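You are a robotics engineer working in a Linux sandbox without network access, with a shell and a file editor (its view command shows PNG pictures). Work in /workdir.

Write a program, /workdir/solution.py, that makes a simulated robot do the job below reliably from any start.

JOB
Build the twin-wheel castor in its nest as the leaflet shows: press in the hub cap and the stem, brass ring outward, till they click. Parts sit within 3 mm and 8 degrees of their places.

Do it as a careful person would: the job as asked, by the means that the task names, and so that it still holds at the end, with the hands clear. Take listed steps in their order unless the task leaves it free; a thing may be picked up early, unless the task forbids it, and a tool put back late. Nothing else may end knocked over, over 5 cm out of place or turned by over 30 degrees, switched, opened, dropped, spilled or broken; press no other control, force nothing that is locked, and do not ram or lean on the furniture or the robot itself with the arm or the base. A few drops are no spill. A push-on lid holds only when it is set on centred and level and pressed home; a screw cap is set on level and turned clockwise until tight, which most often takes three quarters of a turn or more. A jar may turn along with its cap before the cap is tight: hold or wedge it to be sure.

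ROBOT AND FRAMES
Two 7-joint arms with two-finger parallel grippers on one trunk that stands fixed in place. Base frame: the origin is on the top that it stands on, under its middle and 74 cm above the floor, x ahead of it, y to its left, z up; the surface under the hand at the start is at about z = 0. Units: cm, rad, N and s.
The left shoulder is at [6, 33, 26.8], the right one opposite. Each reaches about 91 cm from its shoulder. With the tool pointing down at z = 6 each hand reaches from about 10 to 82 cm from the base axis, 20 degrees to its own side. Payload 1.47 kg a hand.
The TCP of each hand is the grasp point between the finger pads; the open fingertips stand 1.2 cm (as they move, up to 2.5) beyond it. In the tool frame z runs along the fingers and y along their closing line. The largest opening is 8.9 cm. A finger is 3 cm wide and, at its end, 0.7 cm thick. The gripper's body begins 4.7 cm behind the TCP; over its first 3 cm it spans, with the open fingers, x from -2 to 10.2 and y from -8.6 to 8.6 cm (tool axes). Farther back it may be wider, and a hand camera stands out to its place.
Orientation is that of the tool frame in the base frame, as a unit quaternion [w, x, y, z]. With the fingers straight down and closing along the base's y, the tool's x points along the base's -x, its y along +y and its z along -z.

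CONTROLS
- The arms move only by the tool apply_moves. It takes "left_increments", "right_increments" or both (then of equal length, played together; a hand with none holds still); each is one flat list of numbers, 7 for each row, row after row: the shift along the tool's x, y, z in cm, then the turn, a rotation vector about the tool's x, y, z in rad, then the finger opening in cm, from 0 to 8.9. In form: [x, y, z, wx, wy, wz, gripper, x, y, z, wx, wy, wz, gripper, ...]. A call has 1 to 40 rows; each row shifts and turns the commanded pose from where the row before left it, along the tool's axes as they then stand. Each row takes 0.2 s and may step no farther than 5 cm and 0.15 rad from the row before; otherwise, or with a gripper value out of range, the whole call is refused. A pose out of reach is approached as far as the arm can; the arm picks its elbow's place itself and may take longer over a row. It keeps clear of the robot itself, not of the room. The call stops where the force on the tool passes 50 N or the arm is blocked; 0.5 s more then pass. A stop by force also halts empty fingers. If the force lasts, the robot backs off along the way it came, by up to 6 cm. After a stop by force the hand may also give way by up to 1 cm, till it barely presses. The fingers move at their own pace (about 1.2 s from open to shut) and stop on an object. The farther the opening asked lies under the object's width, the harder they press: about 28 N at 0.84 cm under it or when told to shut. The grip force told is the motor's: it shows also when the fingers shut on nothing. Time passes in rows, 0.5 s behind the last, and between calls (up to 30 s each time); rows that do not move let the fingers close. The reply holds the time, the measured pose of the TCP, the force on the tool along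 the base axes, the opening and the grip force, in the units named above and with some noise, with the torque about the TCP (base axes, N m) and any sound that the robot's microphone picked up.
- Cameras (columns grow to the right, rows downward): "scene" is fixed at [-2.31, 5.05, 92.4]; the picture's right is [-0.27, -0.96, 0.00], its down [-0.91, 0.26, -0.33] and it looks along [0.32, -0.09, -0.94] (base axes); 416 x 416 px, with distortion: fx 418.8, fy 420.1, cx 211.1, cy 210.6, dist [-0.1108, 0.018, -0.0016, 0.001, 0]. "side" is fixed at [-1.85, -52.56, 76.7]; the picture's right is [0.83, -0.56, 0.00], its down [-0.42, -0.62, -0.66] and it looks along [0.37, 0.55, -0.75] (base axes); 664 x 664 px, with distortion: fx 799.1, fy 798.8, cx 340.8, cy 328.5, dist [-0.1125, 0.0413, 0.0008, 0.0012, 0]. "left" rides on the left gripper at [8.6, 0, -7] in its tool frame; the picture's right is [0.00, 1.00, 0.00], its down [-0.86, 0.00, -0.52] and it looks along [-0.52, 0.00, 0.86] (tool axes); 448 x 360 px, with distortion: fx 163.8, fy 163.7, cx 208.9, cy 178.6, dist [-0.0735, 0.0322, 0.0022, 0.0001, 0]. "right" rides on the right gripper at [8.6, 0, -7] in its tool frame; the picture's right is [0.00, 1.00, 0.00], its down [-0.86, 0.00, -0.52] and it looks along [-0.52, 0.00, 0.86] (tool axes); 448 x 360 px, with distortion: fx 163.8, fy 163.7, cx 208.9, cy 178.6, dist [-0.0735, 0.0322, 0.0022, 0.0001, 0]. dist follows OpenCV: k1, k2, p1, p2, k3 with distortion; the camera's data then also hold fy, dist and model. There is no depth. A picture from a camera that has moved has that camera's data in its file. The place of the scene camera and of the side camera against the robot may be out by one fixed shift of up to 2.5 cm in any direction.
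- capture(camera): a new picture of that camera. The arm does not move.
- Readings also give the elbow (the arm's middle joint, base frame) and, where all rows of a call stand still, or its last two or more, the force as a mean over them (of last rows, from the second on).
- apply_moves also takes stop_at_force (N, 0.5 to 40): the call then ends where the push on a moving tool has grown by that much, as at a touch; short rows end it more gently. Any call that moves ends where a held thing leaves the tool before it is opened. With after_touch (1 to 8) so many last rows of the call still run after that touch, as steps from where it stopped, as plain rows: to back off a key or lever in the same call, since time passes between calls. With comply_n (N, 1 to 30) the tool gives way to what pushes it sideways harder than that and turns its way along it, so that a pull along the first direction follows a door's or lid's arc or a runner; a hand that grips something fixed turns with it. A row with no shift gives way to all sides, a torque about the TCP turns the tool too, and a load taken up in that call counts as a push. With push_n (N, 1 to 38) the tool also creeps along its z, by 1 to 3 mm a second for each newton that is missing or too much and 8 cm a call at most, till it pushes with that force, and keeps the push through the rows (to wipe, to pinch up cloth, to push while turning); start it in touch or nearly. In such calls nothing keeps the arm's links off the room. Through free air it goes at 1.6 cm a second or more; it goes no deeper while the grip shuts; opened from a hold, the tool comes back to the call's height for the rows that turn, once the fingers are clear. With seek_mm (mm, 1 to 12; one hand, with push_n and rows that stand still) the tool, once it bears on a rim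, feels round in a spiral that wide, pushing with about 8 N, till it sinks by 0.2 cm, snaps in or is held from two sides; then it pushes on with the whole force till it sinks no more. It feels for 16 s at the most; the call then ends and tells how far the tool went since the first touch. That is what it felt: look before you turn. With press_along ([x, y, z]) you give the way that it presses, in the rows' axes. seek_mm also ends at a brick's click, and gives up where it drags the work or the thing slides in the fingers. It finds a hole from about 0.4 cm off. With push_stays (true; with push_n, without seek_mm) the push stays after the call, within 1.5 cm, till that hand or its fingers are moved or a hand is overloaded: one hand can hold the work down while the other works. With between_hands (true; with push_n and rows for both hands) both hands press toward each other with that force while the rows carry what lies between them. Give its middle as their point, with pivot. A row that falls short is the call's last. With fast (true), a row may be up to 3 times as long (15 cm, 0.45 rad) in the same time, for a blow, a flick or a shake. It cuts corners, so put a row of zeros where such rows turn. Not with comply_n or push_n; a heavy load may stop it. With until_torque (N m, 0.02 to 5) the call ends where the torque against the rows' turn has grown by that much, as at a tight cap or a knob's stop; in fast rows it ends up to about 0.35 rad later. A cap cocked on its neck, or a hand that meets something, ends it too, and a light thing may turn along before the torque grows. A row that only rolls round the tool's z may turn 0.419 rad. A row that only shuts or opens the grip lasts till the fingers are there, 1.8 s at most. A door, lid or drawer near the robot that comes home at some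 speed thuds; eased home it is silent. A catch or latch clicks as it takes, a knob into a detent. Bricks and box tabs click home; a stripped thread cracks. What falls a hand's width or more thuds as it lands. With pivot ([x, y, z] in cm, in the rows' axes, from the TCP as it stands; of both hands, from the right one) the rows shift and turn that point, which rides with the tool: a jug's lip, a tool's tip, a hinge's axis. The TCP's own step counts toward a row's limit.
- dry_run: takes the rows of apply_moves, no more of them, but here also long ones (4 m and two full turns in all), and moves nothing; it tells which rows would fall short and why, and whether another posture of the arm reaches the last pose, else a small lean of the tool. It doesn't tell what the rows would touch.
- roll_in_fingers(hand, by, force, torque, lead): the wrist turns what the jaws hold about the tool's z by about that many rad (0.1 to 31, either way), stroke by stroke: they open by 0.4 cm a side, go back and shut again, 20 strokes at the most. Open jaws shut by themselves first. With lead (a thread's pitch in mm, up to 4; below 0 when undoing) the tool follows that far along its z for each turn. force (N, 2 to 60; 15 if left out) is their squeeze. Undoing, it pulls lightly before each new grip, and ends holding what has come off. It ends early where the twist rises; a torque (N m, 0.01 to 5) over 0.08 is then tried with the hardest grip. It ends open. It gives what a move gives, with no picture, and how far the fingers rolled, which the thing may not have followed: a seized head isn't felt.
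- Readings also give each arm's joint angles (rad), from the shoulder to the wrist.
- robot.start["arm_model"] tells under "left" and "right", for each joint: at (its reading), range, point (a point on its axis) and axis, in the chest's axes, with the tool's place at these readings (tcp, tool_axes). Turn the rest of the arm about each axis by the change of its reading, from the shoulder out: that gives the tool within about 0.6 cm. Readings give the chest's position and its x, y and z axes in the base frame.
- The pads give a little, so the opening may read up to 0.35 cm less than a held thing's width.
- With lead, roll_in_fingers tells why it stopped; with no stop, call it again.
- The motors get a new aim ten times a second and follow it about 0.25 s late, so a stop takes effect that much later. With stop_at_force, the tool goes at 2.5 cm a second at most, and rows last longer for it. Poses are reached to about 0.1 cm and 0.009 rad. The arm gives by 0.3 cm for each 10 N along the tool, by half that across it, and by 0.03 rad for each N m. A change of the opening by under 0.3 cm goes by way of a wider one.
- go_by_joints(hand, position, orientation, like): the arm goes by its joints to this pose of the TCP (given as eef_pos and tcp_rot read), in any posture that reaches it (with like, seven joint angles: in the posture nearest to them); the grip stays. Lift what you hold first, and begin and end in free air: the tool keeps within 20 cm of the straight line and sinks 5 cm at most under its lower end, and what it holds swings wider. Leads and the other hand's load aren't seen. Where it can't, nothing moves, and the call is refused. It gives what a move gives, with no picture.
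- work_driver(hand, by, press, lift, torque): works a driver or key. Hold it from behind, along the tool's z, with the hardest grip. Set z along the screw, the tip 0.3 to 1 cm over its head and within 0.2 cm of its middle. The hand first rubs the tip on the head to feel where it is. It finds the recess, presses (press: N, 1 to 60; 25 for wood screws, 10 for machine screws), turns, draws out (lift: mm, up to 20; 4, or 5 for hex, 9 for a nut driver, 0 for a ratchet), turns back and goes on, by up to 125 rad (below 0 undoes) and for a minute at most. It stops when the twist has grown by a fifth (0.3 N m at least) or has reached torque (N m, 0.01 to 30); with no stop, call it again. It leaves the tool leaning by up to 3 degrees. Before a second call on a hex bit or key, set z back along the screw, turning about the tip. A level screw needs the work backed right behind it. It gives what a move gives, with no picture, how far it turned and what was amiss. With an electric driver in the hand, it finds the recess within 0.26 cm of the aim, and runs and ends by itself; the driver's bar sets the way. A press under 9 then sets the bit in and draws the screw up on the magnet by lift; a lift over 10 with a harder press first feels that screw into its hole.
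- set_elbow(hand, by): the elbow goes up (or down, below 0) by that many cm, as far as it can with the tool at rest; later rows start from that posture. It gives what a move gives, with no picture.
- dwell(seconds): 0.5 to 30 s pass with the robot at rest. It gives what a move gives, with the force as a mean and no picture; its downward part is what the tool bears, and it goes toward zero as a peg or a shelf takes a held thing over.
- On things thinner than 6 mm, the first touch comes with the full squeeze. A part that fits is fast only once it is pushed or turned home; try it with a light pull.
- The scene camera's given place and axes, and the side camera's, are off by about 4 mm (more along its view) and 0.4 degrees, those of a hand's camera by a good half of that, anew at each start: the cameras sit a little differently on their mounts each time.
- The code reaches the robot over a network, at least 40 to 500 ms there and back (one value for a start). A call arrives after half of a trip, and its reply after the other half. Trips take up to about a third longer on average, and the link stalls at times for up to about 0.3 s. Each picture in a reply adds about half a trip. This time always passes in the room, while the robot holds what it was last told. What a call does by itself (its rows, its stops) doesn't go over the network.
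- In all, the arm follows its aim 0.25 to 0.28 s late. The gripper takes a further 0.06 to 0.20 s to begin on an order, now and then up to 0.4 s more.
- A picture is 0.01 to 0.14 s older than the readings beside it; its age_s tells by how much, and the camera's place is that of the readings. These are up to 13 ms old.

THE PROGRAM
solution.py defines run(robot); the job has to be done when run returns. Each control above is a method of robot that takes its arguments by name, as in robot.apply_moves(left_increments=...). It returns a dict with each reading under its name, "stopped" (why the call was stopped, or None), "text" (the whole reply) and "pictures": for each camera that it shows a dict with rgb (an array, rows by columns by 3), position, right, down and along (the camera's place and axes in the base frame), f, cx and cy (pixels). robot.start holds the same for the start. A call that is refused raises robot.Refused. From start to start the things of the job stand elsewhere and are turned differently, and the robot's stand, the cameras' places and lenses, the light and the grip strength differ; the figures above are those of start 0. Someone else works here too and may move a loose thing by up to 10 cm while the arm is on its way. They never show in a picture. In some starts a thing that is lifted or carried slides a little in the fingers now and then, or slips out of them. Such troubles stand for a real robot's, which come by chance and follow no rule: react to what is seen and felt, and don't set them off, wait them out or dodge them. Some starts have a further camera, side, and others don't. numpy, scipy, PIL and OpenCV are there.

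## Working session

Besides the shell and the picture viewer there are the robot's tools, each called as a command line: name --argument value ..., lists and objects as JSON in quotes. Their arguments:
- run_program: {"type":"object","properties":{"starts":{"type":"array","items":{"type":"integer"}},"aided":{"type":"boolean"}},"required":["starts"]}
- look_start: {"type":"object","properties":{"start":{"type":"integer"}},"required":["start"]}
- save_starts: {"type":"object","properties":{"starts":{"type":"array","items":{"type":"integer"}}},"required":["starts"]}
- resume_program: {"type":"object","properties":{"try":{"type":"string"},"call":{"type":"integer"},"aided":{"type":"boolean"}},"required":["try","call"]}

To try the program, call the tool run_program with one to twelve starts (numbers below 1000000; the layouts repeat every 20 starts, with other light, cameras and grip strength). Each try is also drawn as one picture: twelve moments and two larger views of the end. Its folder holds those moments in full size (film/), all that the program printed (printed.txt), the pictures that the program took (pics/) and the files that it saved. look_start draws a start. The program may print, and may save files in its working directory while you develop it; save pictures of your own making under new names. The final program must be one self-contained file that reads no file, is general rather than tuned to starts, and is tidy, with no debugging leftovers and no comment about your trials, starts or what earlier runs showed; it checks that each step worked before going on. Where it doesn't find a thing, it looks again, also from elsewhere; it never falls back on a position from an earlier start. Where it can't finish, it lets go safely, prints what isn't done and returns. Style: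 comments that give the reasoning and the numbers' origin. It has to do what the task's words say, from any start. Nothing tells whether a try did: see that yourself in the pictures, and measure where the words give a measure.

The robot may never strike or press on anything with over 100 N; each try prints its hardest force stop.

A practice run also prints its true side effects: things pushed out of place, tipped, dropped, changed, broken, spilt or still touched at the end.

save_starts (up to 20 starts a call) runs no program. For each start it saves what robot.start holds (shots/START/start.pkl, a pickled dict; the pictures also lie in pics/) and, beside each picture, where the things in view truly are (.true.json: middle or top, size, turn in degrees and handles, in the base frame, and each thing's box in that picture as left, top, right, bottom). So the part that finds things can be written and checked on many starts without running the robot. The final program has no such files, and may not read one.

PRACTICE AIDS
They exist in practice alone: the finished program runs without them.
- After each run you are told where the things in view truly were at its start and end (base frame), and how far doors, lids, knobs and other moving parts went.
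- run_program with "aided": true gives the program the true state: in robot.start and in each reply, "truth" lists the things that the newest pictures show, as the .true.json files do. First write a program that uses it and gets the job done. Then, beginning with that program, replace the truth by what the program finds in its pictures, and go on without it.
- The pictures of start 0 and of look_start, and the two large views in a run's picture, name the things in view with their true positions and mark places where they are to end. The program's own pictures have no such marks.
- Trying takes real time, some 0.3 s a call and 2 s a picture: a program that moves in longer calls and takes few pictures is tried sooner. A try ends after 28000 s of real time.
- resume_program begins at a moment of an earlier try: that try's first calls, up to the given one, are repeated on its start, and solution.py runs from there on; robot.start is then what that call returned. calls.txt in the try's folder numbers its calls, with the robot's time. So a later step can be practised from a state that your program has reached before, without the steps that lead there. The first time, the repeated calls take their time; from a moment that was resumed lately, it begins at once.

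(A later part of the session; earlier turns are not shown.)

View /workdir/v/a.png

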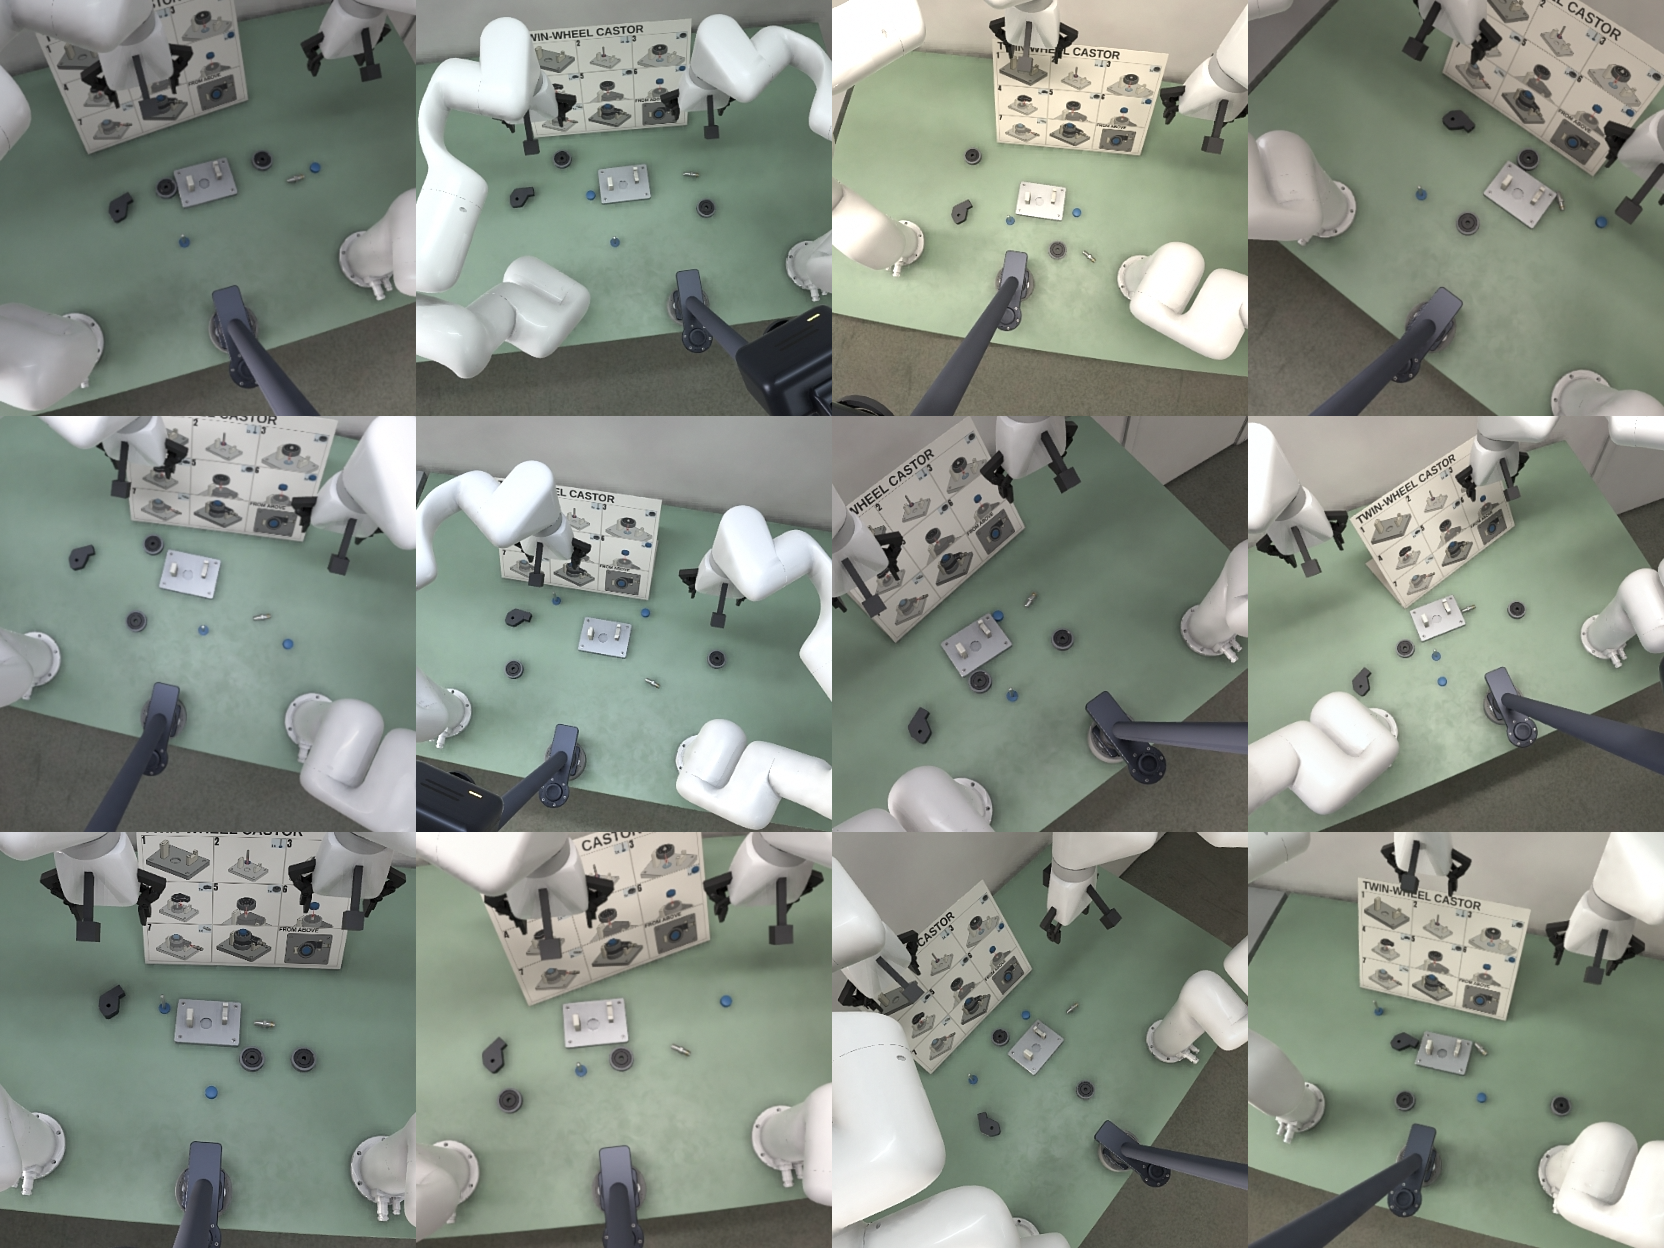

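View /workdir/v/b.png

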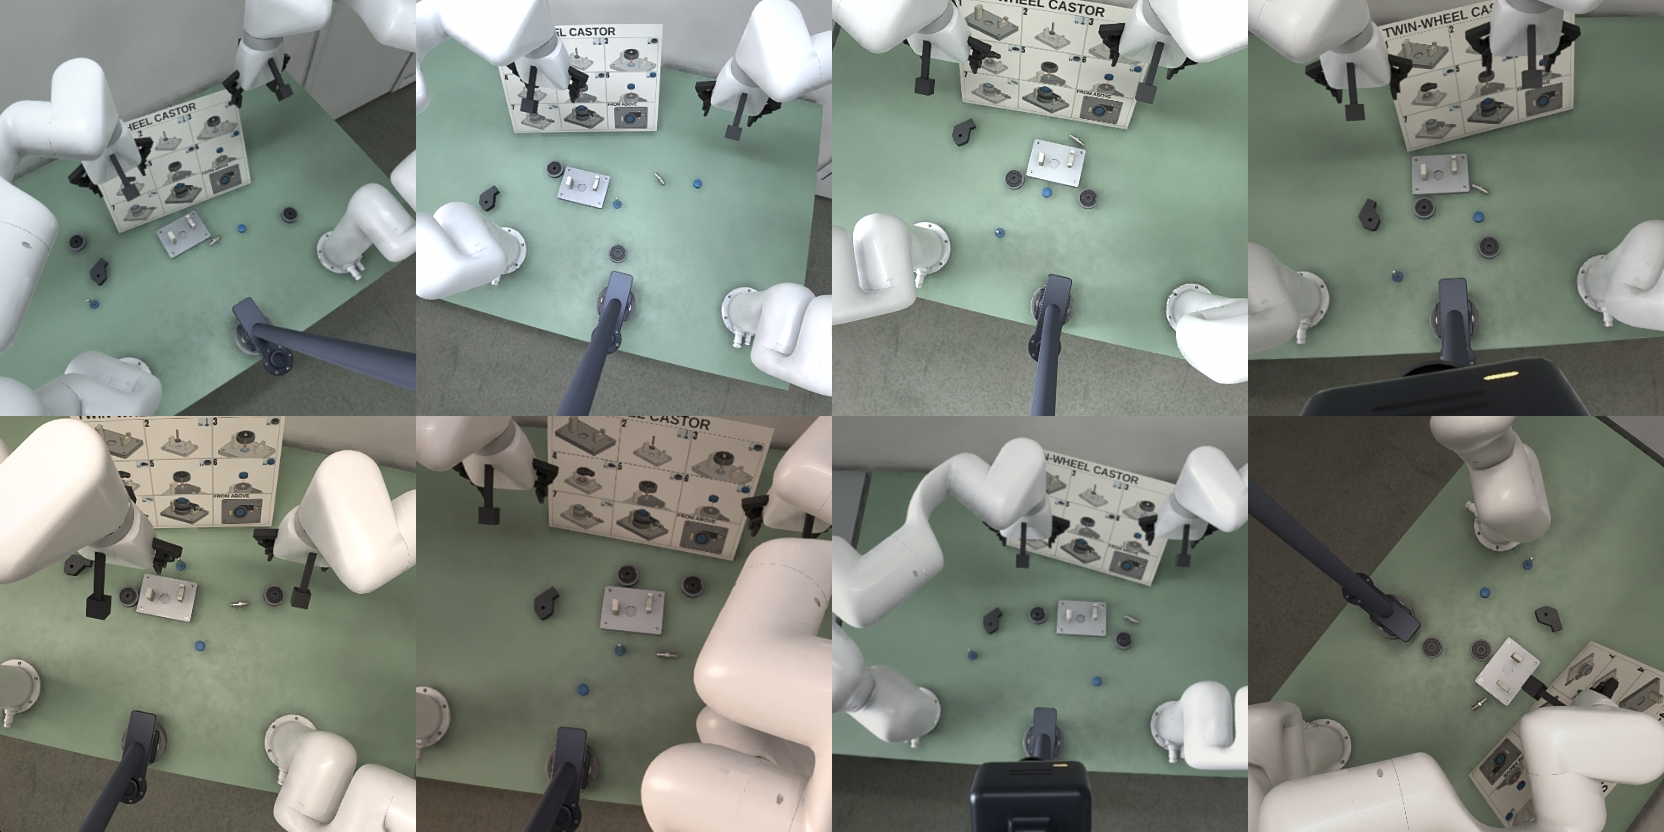

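```bash
cd /workdir; cat > ov2.py <<'E'
import pickle,json,numpy as np,cv2
from PIL import Image
ims=[]
for s in range(20):
    d=pickle.load(open(f'shots/{s}/start.pkl','rb'))
    ims.append(d['pictures']['side']['rgb'])
for k in range(3):
    Image.fromarray(np.vstack([np.hstack(ims[k*6+i*3:k*6+i*3+3]) for i in range(2)])).save(f'v/s{k}.png')
E
python3 ov2.py
```

```text
(no output)
```

View /workdir/v/s0.png

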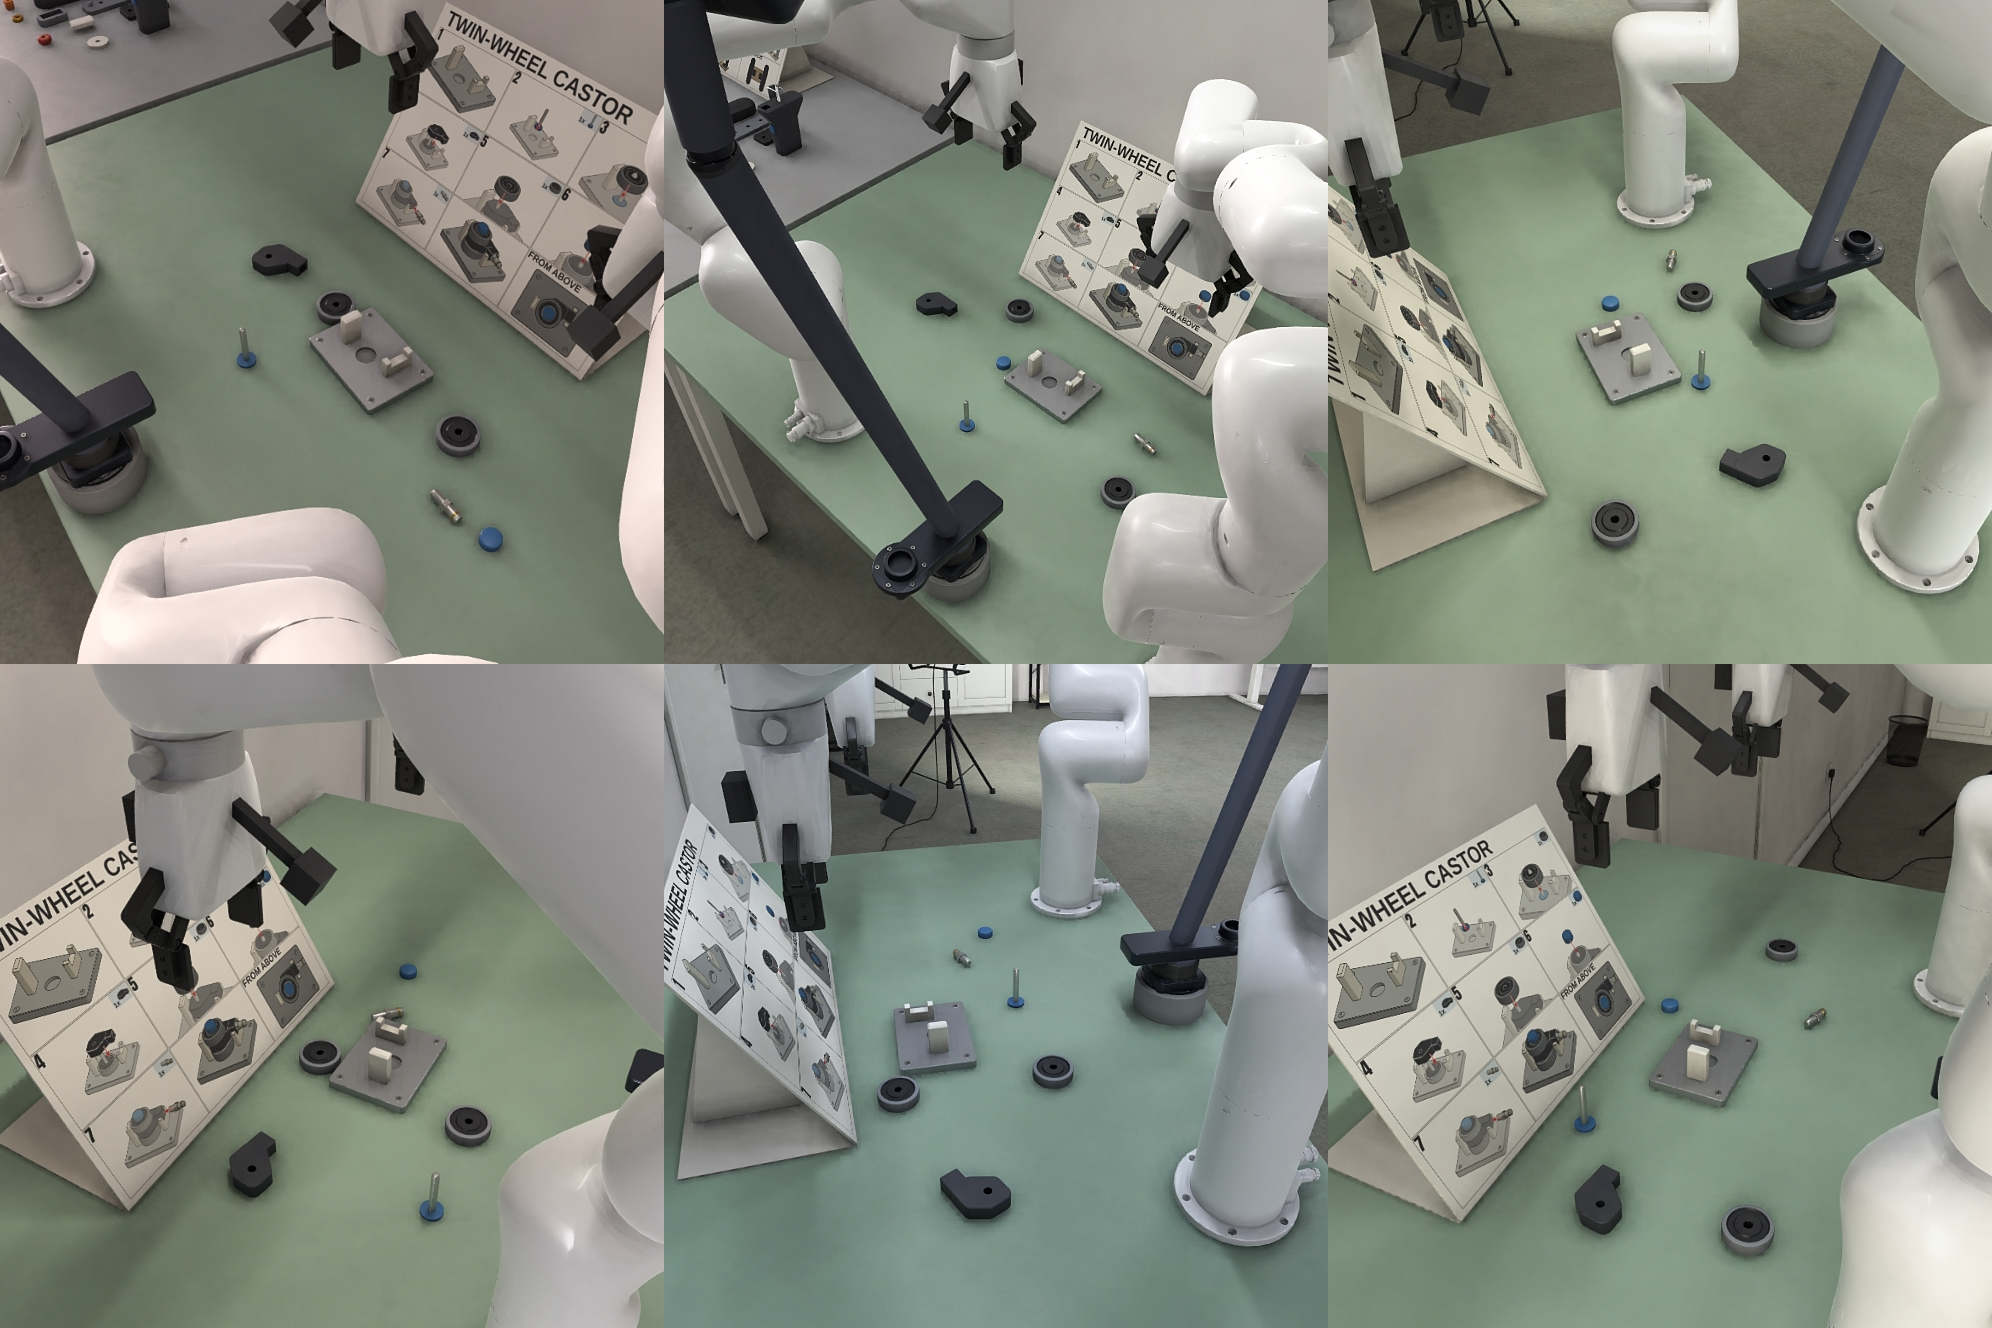

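look_start --start 8

```text
time_s: 0.0
left_eef_pos: [35.81, 15.76, 33.3]
left_tcp_rot: [0.0, 0.0, 1.0, 0.0]
left_wrist_force: [0.4, 0.2, 0.3]
left_wrist_torque: [0.02, 0.02, 0.01]
left_width: 8.88
left_finger_force: 0.0
left_joint angles: [1.077, -0.511, -0.422, 2.171, -0.202, 1.447, -2.414]
left_elbow: [3.29, 43.11, 54.82]
right_eef_pos: [42.5, -18.32, 29.49]
right_tcp_rot: [0.0, 0.0, 1.0, 0.0]
right_wrist_force: [0.4, 0.1, 0.8]
right_wrist_torque: [0.01, 0.0, -0.06]
right_width: 8.88
right_finger_force: 0.0
right_joint angles: [1.422, -0.48, -0.855, 2.129, -0.365, 1.358, -2.431]
right_elbow: [8.47, -44.04, 54.34]
chest position: [0.0, 0.01, 26.82]
chest axes: [[1.0, -0.0004, 0.0], [0.0004, 1.0, 0.0], [0.0, 0.0, 1.0]]
pictures: runs/002_start8/pics/000_scene.png, runs/002_start8/pics/000_right.png, runs/002_start8/pics/000_left.png, runs/002_start8/pics/000_side.png
```

```bash
cd /workdir; python3 - <<'E'
import pickle,numpy as np,cv2
from PIL import Image
ims=[]
for s in range(6,18):
    d=pickle.load(open(f'shots/{s}/start.pkl','rb'))
    ims.append(d['pictures']['side']['rgb'])
Image.fromarray(np.vstack([np.hstack([cv2.resize(i,(480,480),interpolation=cv2.INTER_AREA) for i in ims[k*4:k*4+4]]) for k in range(3)])).save('v/s.png')
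E
```

```text
(no output)
```

View /workdir/v/s.png

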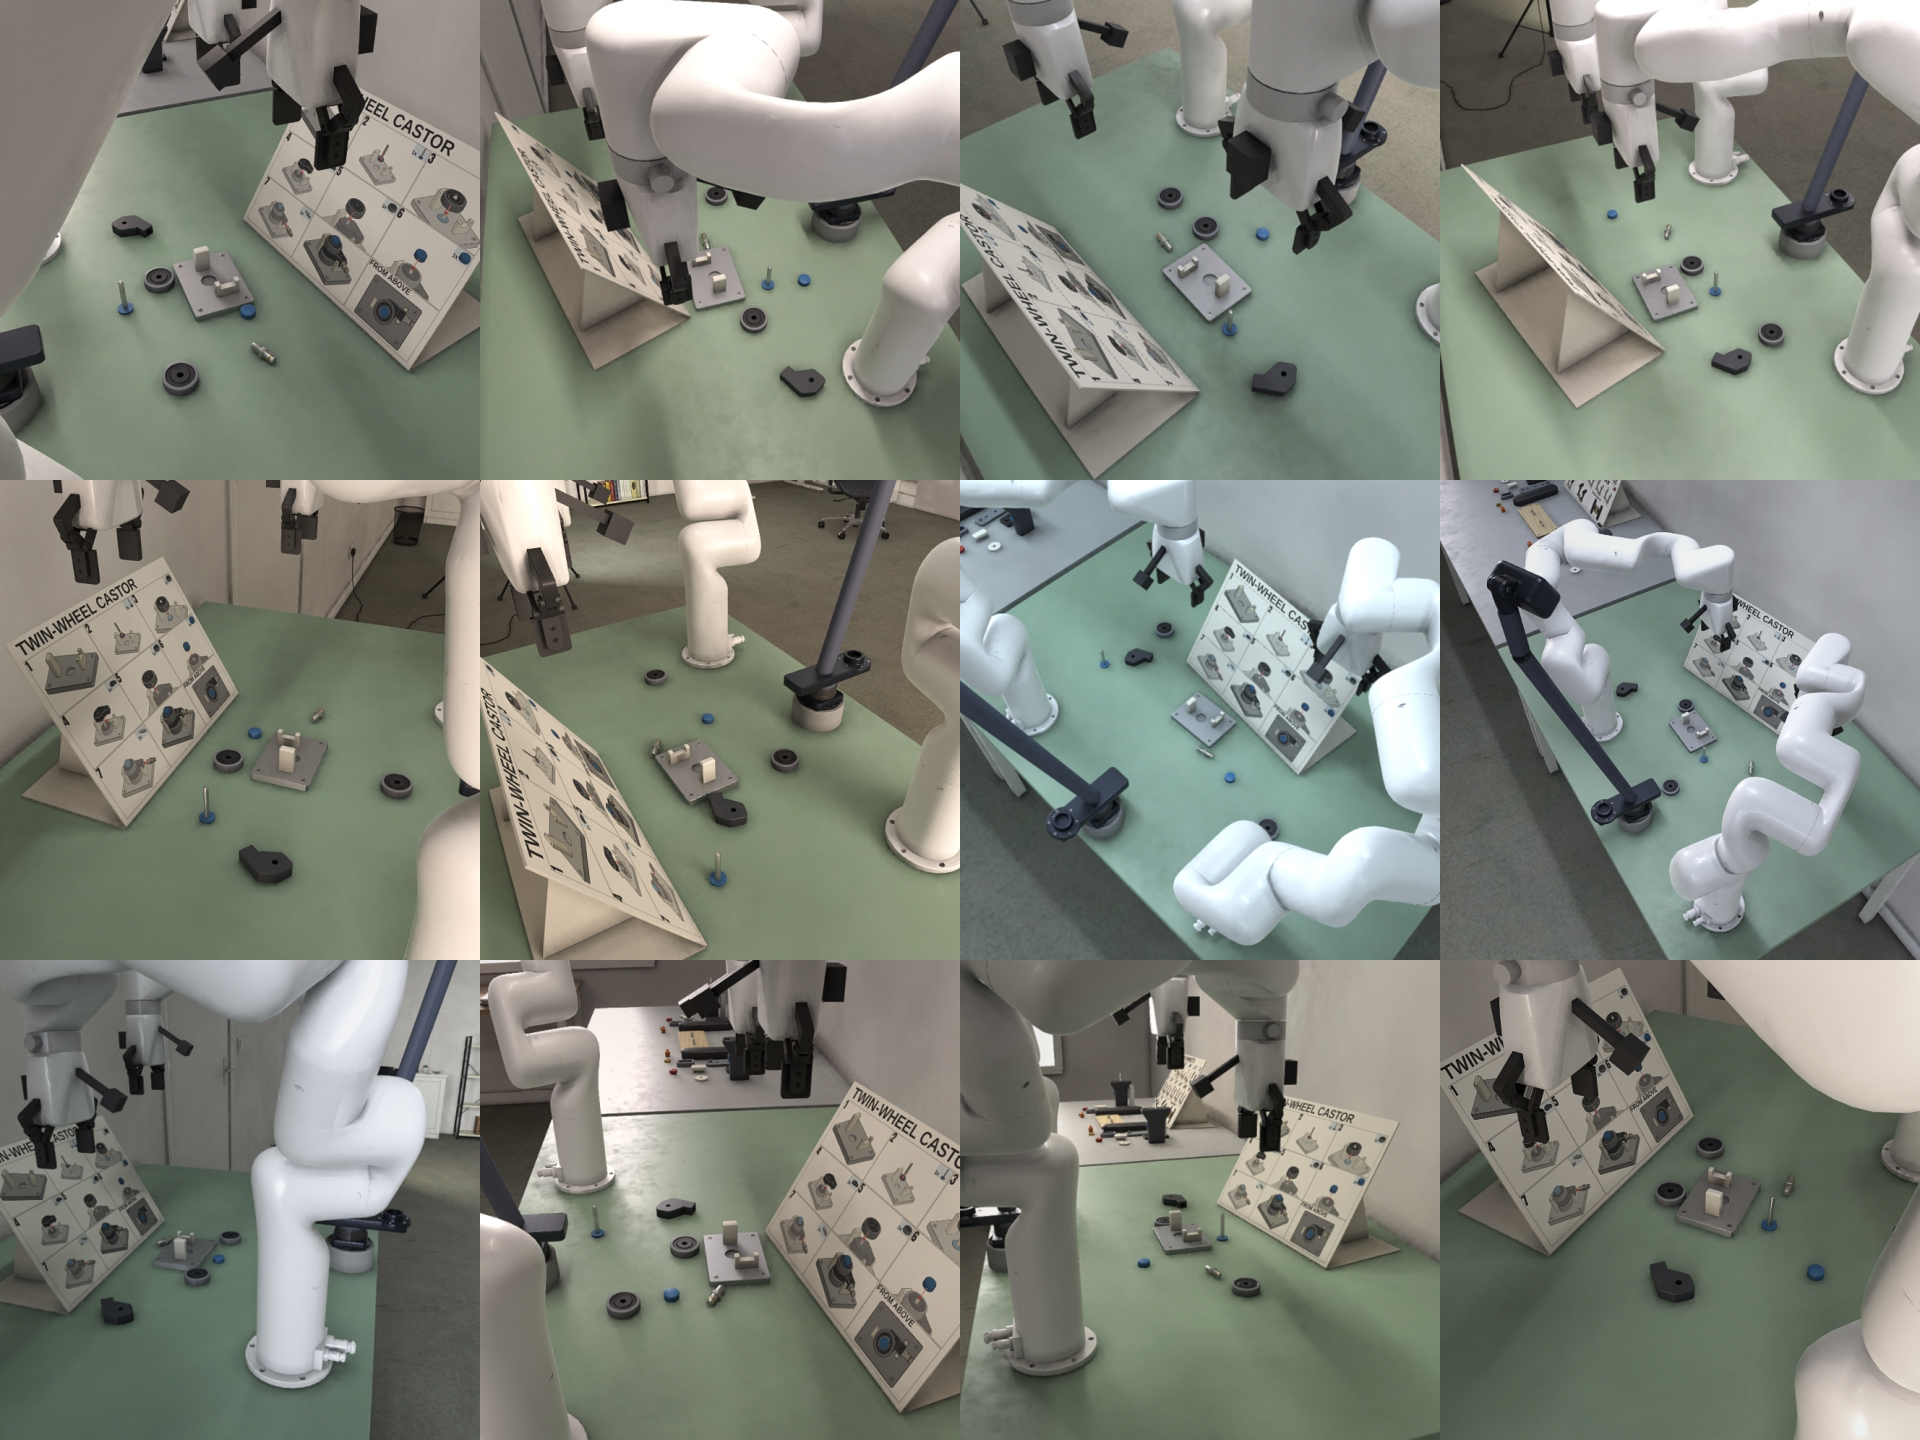

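```bash
cd /workdir; mkdir -p dev; cat > dev/base0.py <<'E'
import numpy as np, cv2, pickle
from scipy.spatial.transform import Rotation as Rot

def quat_to_R(q):
    return Rot.from_quat([q[1], q[2], q[3], q[0]]).as_matrix()
DOWN = np.diag([-1.0, 1.0, -1.0])
def Rz(a): return Rot.from_rotvec([0,0,a]).as_matrix()
def Ry(a): return Rot.from_rotvec([0,a,0]).as_matrix()
def Rx(a): return Rot.from_rotvec([a,0,0]).as_matrix()

class Arm:
    def __init__(s, robot, side):
        s.robot, s.side = robot, side
        s.read(robot.start); s.sync(); s.grip = 8.9
    def read(s, r):
        s.r = r
        s.p = np.array(r[s.side+'_eef_pos'], float); s.R = quat_to_R(r[s.side+'_tcp_rot'])
        s.F = np.array(r[s.side+'_wrist_force']); s.w = r[s.side+'_width']
    def sync(s):
        s.cp, s.cR = s.p.copy(), s.R.copy()
    def rows(s, p, R, grip, step=4.0, turn=0.14):
        rv = Rot.from_matrix(s.cR.T @ R).as_rotvec()
        n = max(1, int(np.ceil(max(np.linalg.norm(p-s.cp)/step, np.linalg.norm(rv)/turn))))
        out = []; d = (p - s.cp)/n; Rc = s.cR
        for i in range(n):
            out.append(list(Rc.T@d) + list(rv/n) + [grip]); Rc = Rc @ Rot.from_rotvec(rv/n).as_matrix()
        s.cp, s.cR = np.array(p,float), R
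        return out
    def go(s, p, R=None, grip=None, step=4.0, turn=0.14, **kw):
        R = s.cR if R is None else R
        if grip is not None: s.grip = grip
        rows = s.rows(np.array(p,float), R, s.grip, step, turn)
        for i in range(0, len(rows), 40):
            r = s.robot.apply_moves(**{s.side+'_increments': [float(v) for row in rows[i:i+40] for v in row]}, **kw)
        s.read(r)
        print(s.side, 'go', np.round(s.cp,2), 'at', s.p, 'rot err', np.round(Rot.from_matrix(s.R@s.cR.T).as_rotvec(),4), 'F', s.F, 'w', s.w, 'stop', r['stopped'], list(r['pictures']), r['time_s'])
        return r
E
cat > dev/exp1.py <<'E'
def run(robot):
    L, Rr = Arm(robot,'left'), Arm(robot,'right')
    shots=[]
    def cap(a,name):
        r=robot.capture(camera=a.side); shots.append((name,a.side,{k:v for k,v in r.items()}))
    print(robot.start.get('truth'))
    r=L.go([35,30,30],DOWN); print(r['text']); print(r.keys())
    # leaflet frame
    yaw=np.radians(5); c=np.array([60,1.8,0]); Z=Rz(yaw)
    a=Rr
    a.go([40,-10,30],DOWN)
    tilt=np.radians(28)
    R=Z@Ry(-tilt)@DOWN
    for (h,dx) in ((20.5,2.2),(12.5,-2.6),(5.5,-6.6)):
        for y in (-14,0,14) if h!=12.5 else (14,0,-14):
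            tgt=c+Z@np.array([dx,y,h])
            along=R@np.array([-0.52,0,0.86])
            cam=tgt-along*16.0+np.array([0,0,3.0])
            p=cam-R@np.array([8.6,0,-7])
            p[2]=max(p[2],5)
            a.go(p,R); cap(a,f'leaf_{h}_{y}')
    a.go([35,-5,20],DOWN)
    pickle.dump(shots,open('shots.pkl','wb'))
E
cat dev/base0.py dev/exp1.py > solution.py
```

```text
(no output)
```

run_program --starts '[0]' --aided true

```text
start 0: the program ran to its end; ended at 24 s after 21 calls; force stops 0; side effects: none; picture: runs/003_start0/film.png
truly, at the start (base frame, cm): axle pin middle [21.0, 4.9, 3.0], turned -33.0 degrees; tyred wheel middle [34.5, 5.7, 0.8], turned 59.0 degrees; tyred wheel middle [35.1, -17.9, 0.8], turned 167.0 degrees; castor fork middle [32.5, 16.7, 0.9], turned 112.0 degrees; hub cap middle [30.0, -29.6, 0.6], turned 143.0 degrees; castor stem middle [28.6, -24.1, 0.7], turned 3.0 degrees; leaflet middle [60.0, 1.8, 13.3], turned -85.0 degrees
truly, at the end (base frame, cm): axle pin middle [21.0, 4.9, 3.0], turned -33.0 degrees; tyred wheel middle [34.5, 5.7, 0.8], turned 59.0 degrees; tyred wheel middle [35.1, -17.9, 0.8], turned 167.0 degrees; castor fork middle [32.5, 16.7, 0.9], turned 112.0 degrees; hub cap middle [30.0, -29.6, 0.6], turned 143.0 degrees; castor stem middle [28.6, -24.1, 0.7], turned 3.0 degrees; leaflet middle [60.0, 1.8, 13.3], turned -85.0 degrees
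rque: [-0.02, -0.03, 0.01]
left_width: 8.87
left_finger_force: 0.2
left_joint angles: [0.394, -0.665, -0.22, 2.393, -0.134, 1.401, -2.901]
left_elbow: [-6.6, 39.5, 53.09]
right_eef_pos: [40.34, -31.8, 25.84]
right_tcp_rot: [0.0, 0.0, 1.0, 0.0]
right_wrist_force: [-0.6, -0.4, 0.6]
right_wrist_torque: [0.01, 0.01, -0.01]
right_width: 8.89
right_finger_force: 0.1
right_joint angles: [1.182, -0.799, -0.878, 2.344, -0.593, 1.41, -2.552]
right_elbow: [2.55, -51.66, 49.72]
left joints allow a turn about the tool's z of: [1.571, -6.283]
chest position: [-0.0, -0.01, 26.8]
chest axes: [[1.0, 0.0001, 0.0], [-0.0001, 1.0, 0.0], [0.0, 0.0, 1.0]]
dict_keys(['stopped', 'text', 'time_s', 'left_eef_pos', 'left_tcp_rot', 'left_wrist_force', 'left_wrist_torque', 'left_width', 'left_finger_force', 'left_joint angles', 'left_elbow', 'right_eef_pos', 'right_tcp_rot', 'right_wrist_force', 'right_wrist_torque', 'right_width', 'right_finger_force', 'right_joint angles', 'right_elbow', "left joints allow a turn about the tool's z of", 'chest position', 'chest axes', 'truth', 'pictures'])
right go [ 40. -10.  30.] at [39.94 -9.88 30.1 ] rot err [-0.004  0.    -0.002] F [-0.1  0.  -0.1] w 8.89 stop None [] 4.0
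right go [ 60.5  -12.21  29.6 ] at [ 60.43 -12.4   29.59] rot err [-0.0012  0.0055 -0.0009] F [-1.1 -0.1 -0.1] w 8.89 stop None [] 5.9
right go [59.28  1.74 29.6 ] at [59.44  1.55 29.49] rot err [-0.0019 -0.0009 -0.0052] F [1.  0.9 0.5] w 8.89 stop None [] 7.6
right go [58.06 15.68 29.6 ] at [58.08 15.72 29.38] rot err [-0.0004 -0.0008 -0.0028] F [ 0.6  0.8 -0.6] w 8.89 stop None [] 9.5
right go [53.27 15.27 21.6 ] at [53.1 15.1 21.5] rot err [-0.0004 -0.0008 -0.0028] F [-0.8 -0.2 -0.7] w 8.89 stop None [] 11.1
right go [54.49  1.32 21.6 ] at [54.47  1.06 21.57] rot err [ 0.0011 -0.0007 -0.0004] F [-0.5 -0.7  0.7] w 8.89 stop None [] 13.0
right go [ 55.71 -12.63  21.6 ] at [ 55.77 -12.63  21.76] rot err [-0.0004 -0.0008 -0.0028] F [-0.1 -0.3  0.1] w 8.89 stop None [] 15.4
right go [ 51.73 -12.98  14.6 ] at [ 51.76 -13.12  14.61] rot err [-0.0004 -0.0008 -0.0028] F [ 0.3 -0.5 -1.6] w 8.89 stop None [] 16.9
right go [50.51  0.97 14.6 ] at [50.35  0.84 14.5 ] rot err [-0.0004 -0.0008 -0.0028] F [ 0.2 -0.3  0.3] w 8.89 stop None [] 19.4
right go [49.29 14.92 14.6 ] at [49.28 14.85 14.7 ] rot err [-0.0004 -0.0008 -0.0028] F [-0.3 -0.9 -0.2] w 8.89 stop None [] 21.3
right go [35. -5. 20.] at [34.86 -4.73 20.02] rot err [0.004 0.    0.   ] F [-0.1 -0.3  0.5] w 8.89 stop None [] 24.3
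```

```bash
cd /workdir; ls runs/003_start0 runs/003_start0/pics; head -c 2500 runs/003_start0/printed.txt; cat runs/003_start0/calls.txt | cut -c1-200 | head; python3 - <<'E'
import pickle,numpy as np,cv2
from PIL import Image
sh=pickle.load(open('runs/003_start0/shots.pkl','rb'))
ims={n:cv2.resize(r['pictures'][s]['rgb'][::-1,::-1][60:],None,fx=1.45,fy=1.45,interpolation=cv2.INTER_CUBIC) for n,s,r in sh}
Image.fromarray(np.vstack([np.hstack([ims[f'leaf_{h}_{y}'] for y in (14,0,-14)]) for h in (20.5,12.5,5.5)])).save('v/a.png')
print(sh[0][2]['text'])
E
```

```text
runs/003_start0:
calls.txt
film
film.png
pics
printed.txt
shots.pkl
solution.py

runs/003_start0/pics:
000_left.json
000_left.png
000_right.json
000_right.png
000_scene.json
000_scene.png
000_side.json
000_side.png
005_right.json
005_right.png
007_right.json
007_right.png
009_right.json
009_right.png
012_right.json
012_right.png
014_right.json
014_right.png
016_right.json
016_right.png
019_right.json
019_right.png
021_right.json
021_right.png
023_right.json
023_right.png
[{'name': 'axle pin', 'centre': [21.0, 4.9, 3.0], 'size': [2.4, 2.4, 5.9], 'yaw': -33.0, 'tilt': 0, 'foot_top_z': [0.0, 5.9]}, {'name': 'tyred wheel', 'centre': [34.5, 5.7, 0.8], 'size': [5.0, 5.0, 1.5], 'yaw': 59.0, 'tilt': 0, 'foot_top_z': [0.0, 1.5]}, {'name': 'tyred wheel', 'centre': [35.1, -17.9, 0.8], 'size': [5.0, 5.0, 1.5], 'yaw': 167.0, 'tilt': 0, 'foot_top_z': [0.0, 1.5]}, {'name': 'castor fork', 'centre': [32.5, 16.7, 0.9], 'size': [1.8, 4.8, 6.3], 'yaw': 112.0, 'tilt': 90, 'foot_top_z': [0.0, 1.8]}, {'name': 'hub cap', 'centre': [30.0, -29.6, 0.6], 'size': [2.4, 2.4, 1.1], 'yaw': 143.0, 'tilt': 0, 'foot_top_z': [0.0, 1.1]}, {'name': 'castor stem', 'centre': [28.6, -24.1, 0.7], 'size': [1.6, 1.4, 4.2], 'yaw': 3.0, 'tilt': 90, 'foot_top_z':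 [0.0, 1.4]}, {'name': 'leaflet', 'centre': [60.0, 1.8, 13.3], 'size': [42.0, 19.3, 26.5], 'yaw': -85.0, 'tilt': 0, 'foot_top_z': [0.0, 26.5]}]
left go [35. 30. 30.] at [35.14 30.12 30.19] rot err [-0.004  0.    -0.002] F [ 0.2 -0.7 -0.1] w 8.87 stop None [] 2.1
time_s: 2.1
left_eef_pos: [35.14, 30.12, 30.19]
left_tcp_rot: [0.0, 0.001, 1.0, -0.002]
left_wrist_force: [0.2, -0.7, -0.1]
left_wrist_torque: [-0.02, -0.03, 0.01]
left_width: 8.87
left_finger_force: 0.2
left_joint angles: [0.394, -0.665, -0.22, 2.393, -0.134, 1.401, -2.901]
left_elbow: [-6.6, 39.5, 53.09]
right_eef_pos: [40.34, -31.8, 25.84]
right_tcp_rot: [0.0, 0.0, 1.0, 0.0]
right_wrist_force: [-0.6, -0.4, 0.6]
right_wrist_torque: [0.01, 0.01, -0.01]
right_width: 8.89
right_finger_force: 0.1
right_joint angles: [1.182, -0.799, -0.878, 2.344, -0.593, 1.41, -2.552]
right_elbow: [2.55, -51.66, 49.72]
left joints allow a turn about the tool's z of: [1.571, -6.283]
chest position: [-0.0, -0.01, 26.8]
chest axes: [[1.0, 0.0001, 0.0], [-0.0001, 1.0, 0.0], [0.0, 0.0, 1.0]]
dict_keys(['stopped', 'text', 'time_s', 'left_eef_pos', 'left_tcp_rot', 'left_wrist_force', 'left_wrist_torque', 'left_width', 'left_finger_force', 'left_joint angles', 'left_elbow', 'right_eef_pos', 'right_tcp_rot', 'right_wrist_force', 'right_wrist_torque', 'right_width', 'right_finger_force', 'right_joint angles', 'right_elbow', "left joints allow a turn about the tool's z of", 'chest position', 'chest axes', 'truth', 'pictures'])
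right go [ 40. -10.  30.] at [39.94 -9.88 30.1 ] rot err [-0.004  0.    -0.002] F [-0.1  0.  -0.1] w 8.89 stop None [] 4.0
right go [ 60.5  -12.21  29.6 ] at [ 60.43 -12.4   29.59] rot err [-0.0012  0.0055 -0.0009] F [-1.1 -0.1 -0.1] w 8.89 stop None [] 5.9
ri1 2.1 s apply_moves
2 4.0 s apply_moves
3 5.9 s apply_moves
4 6.1 s capture
5 7.6 s apply_moves
6 7.8 s capture
7 9.5 s apply_moves
8 9.6 s capture
9 11.1 s apply_moves
10 11.3 s capture
taken
```

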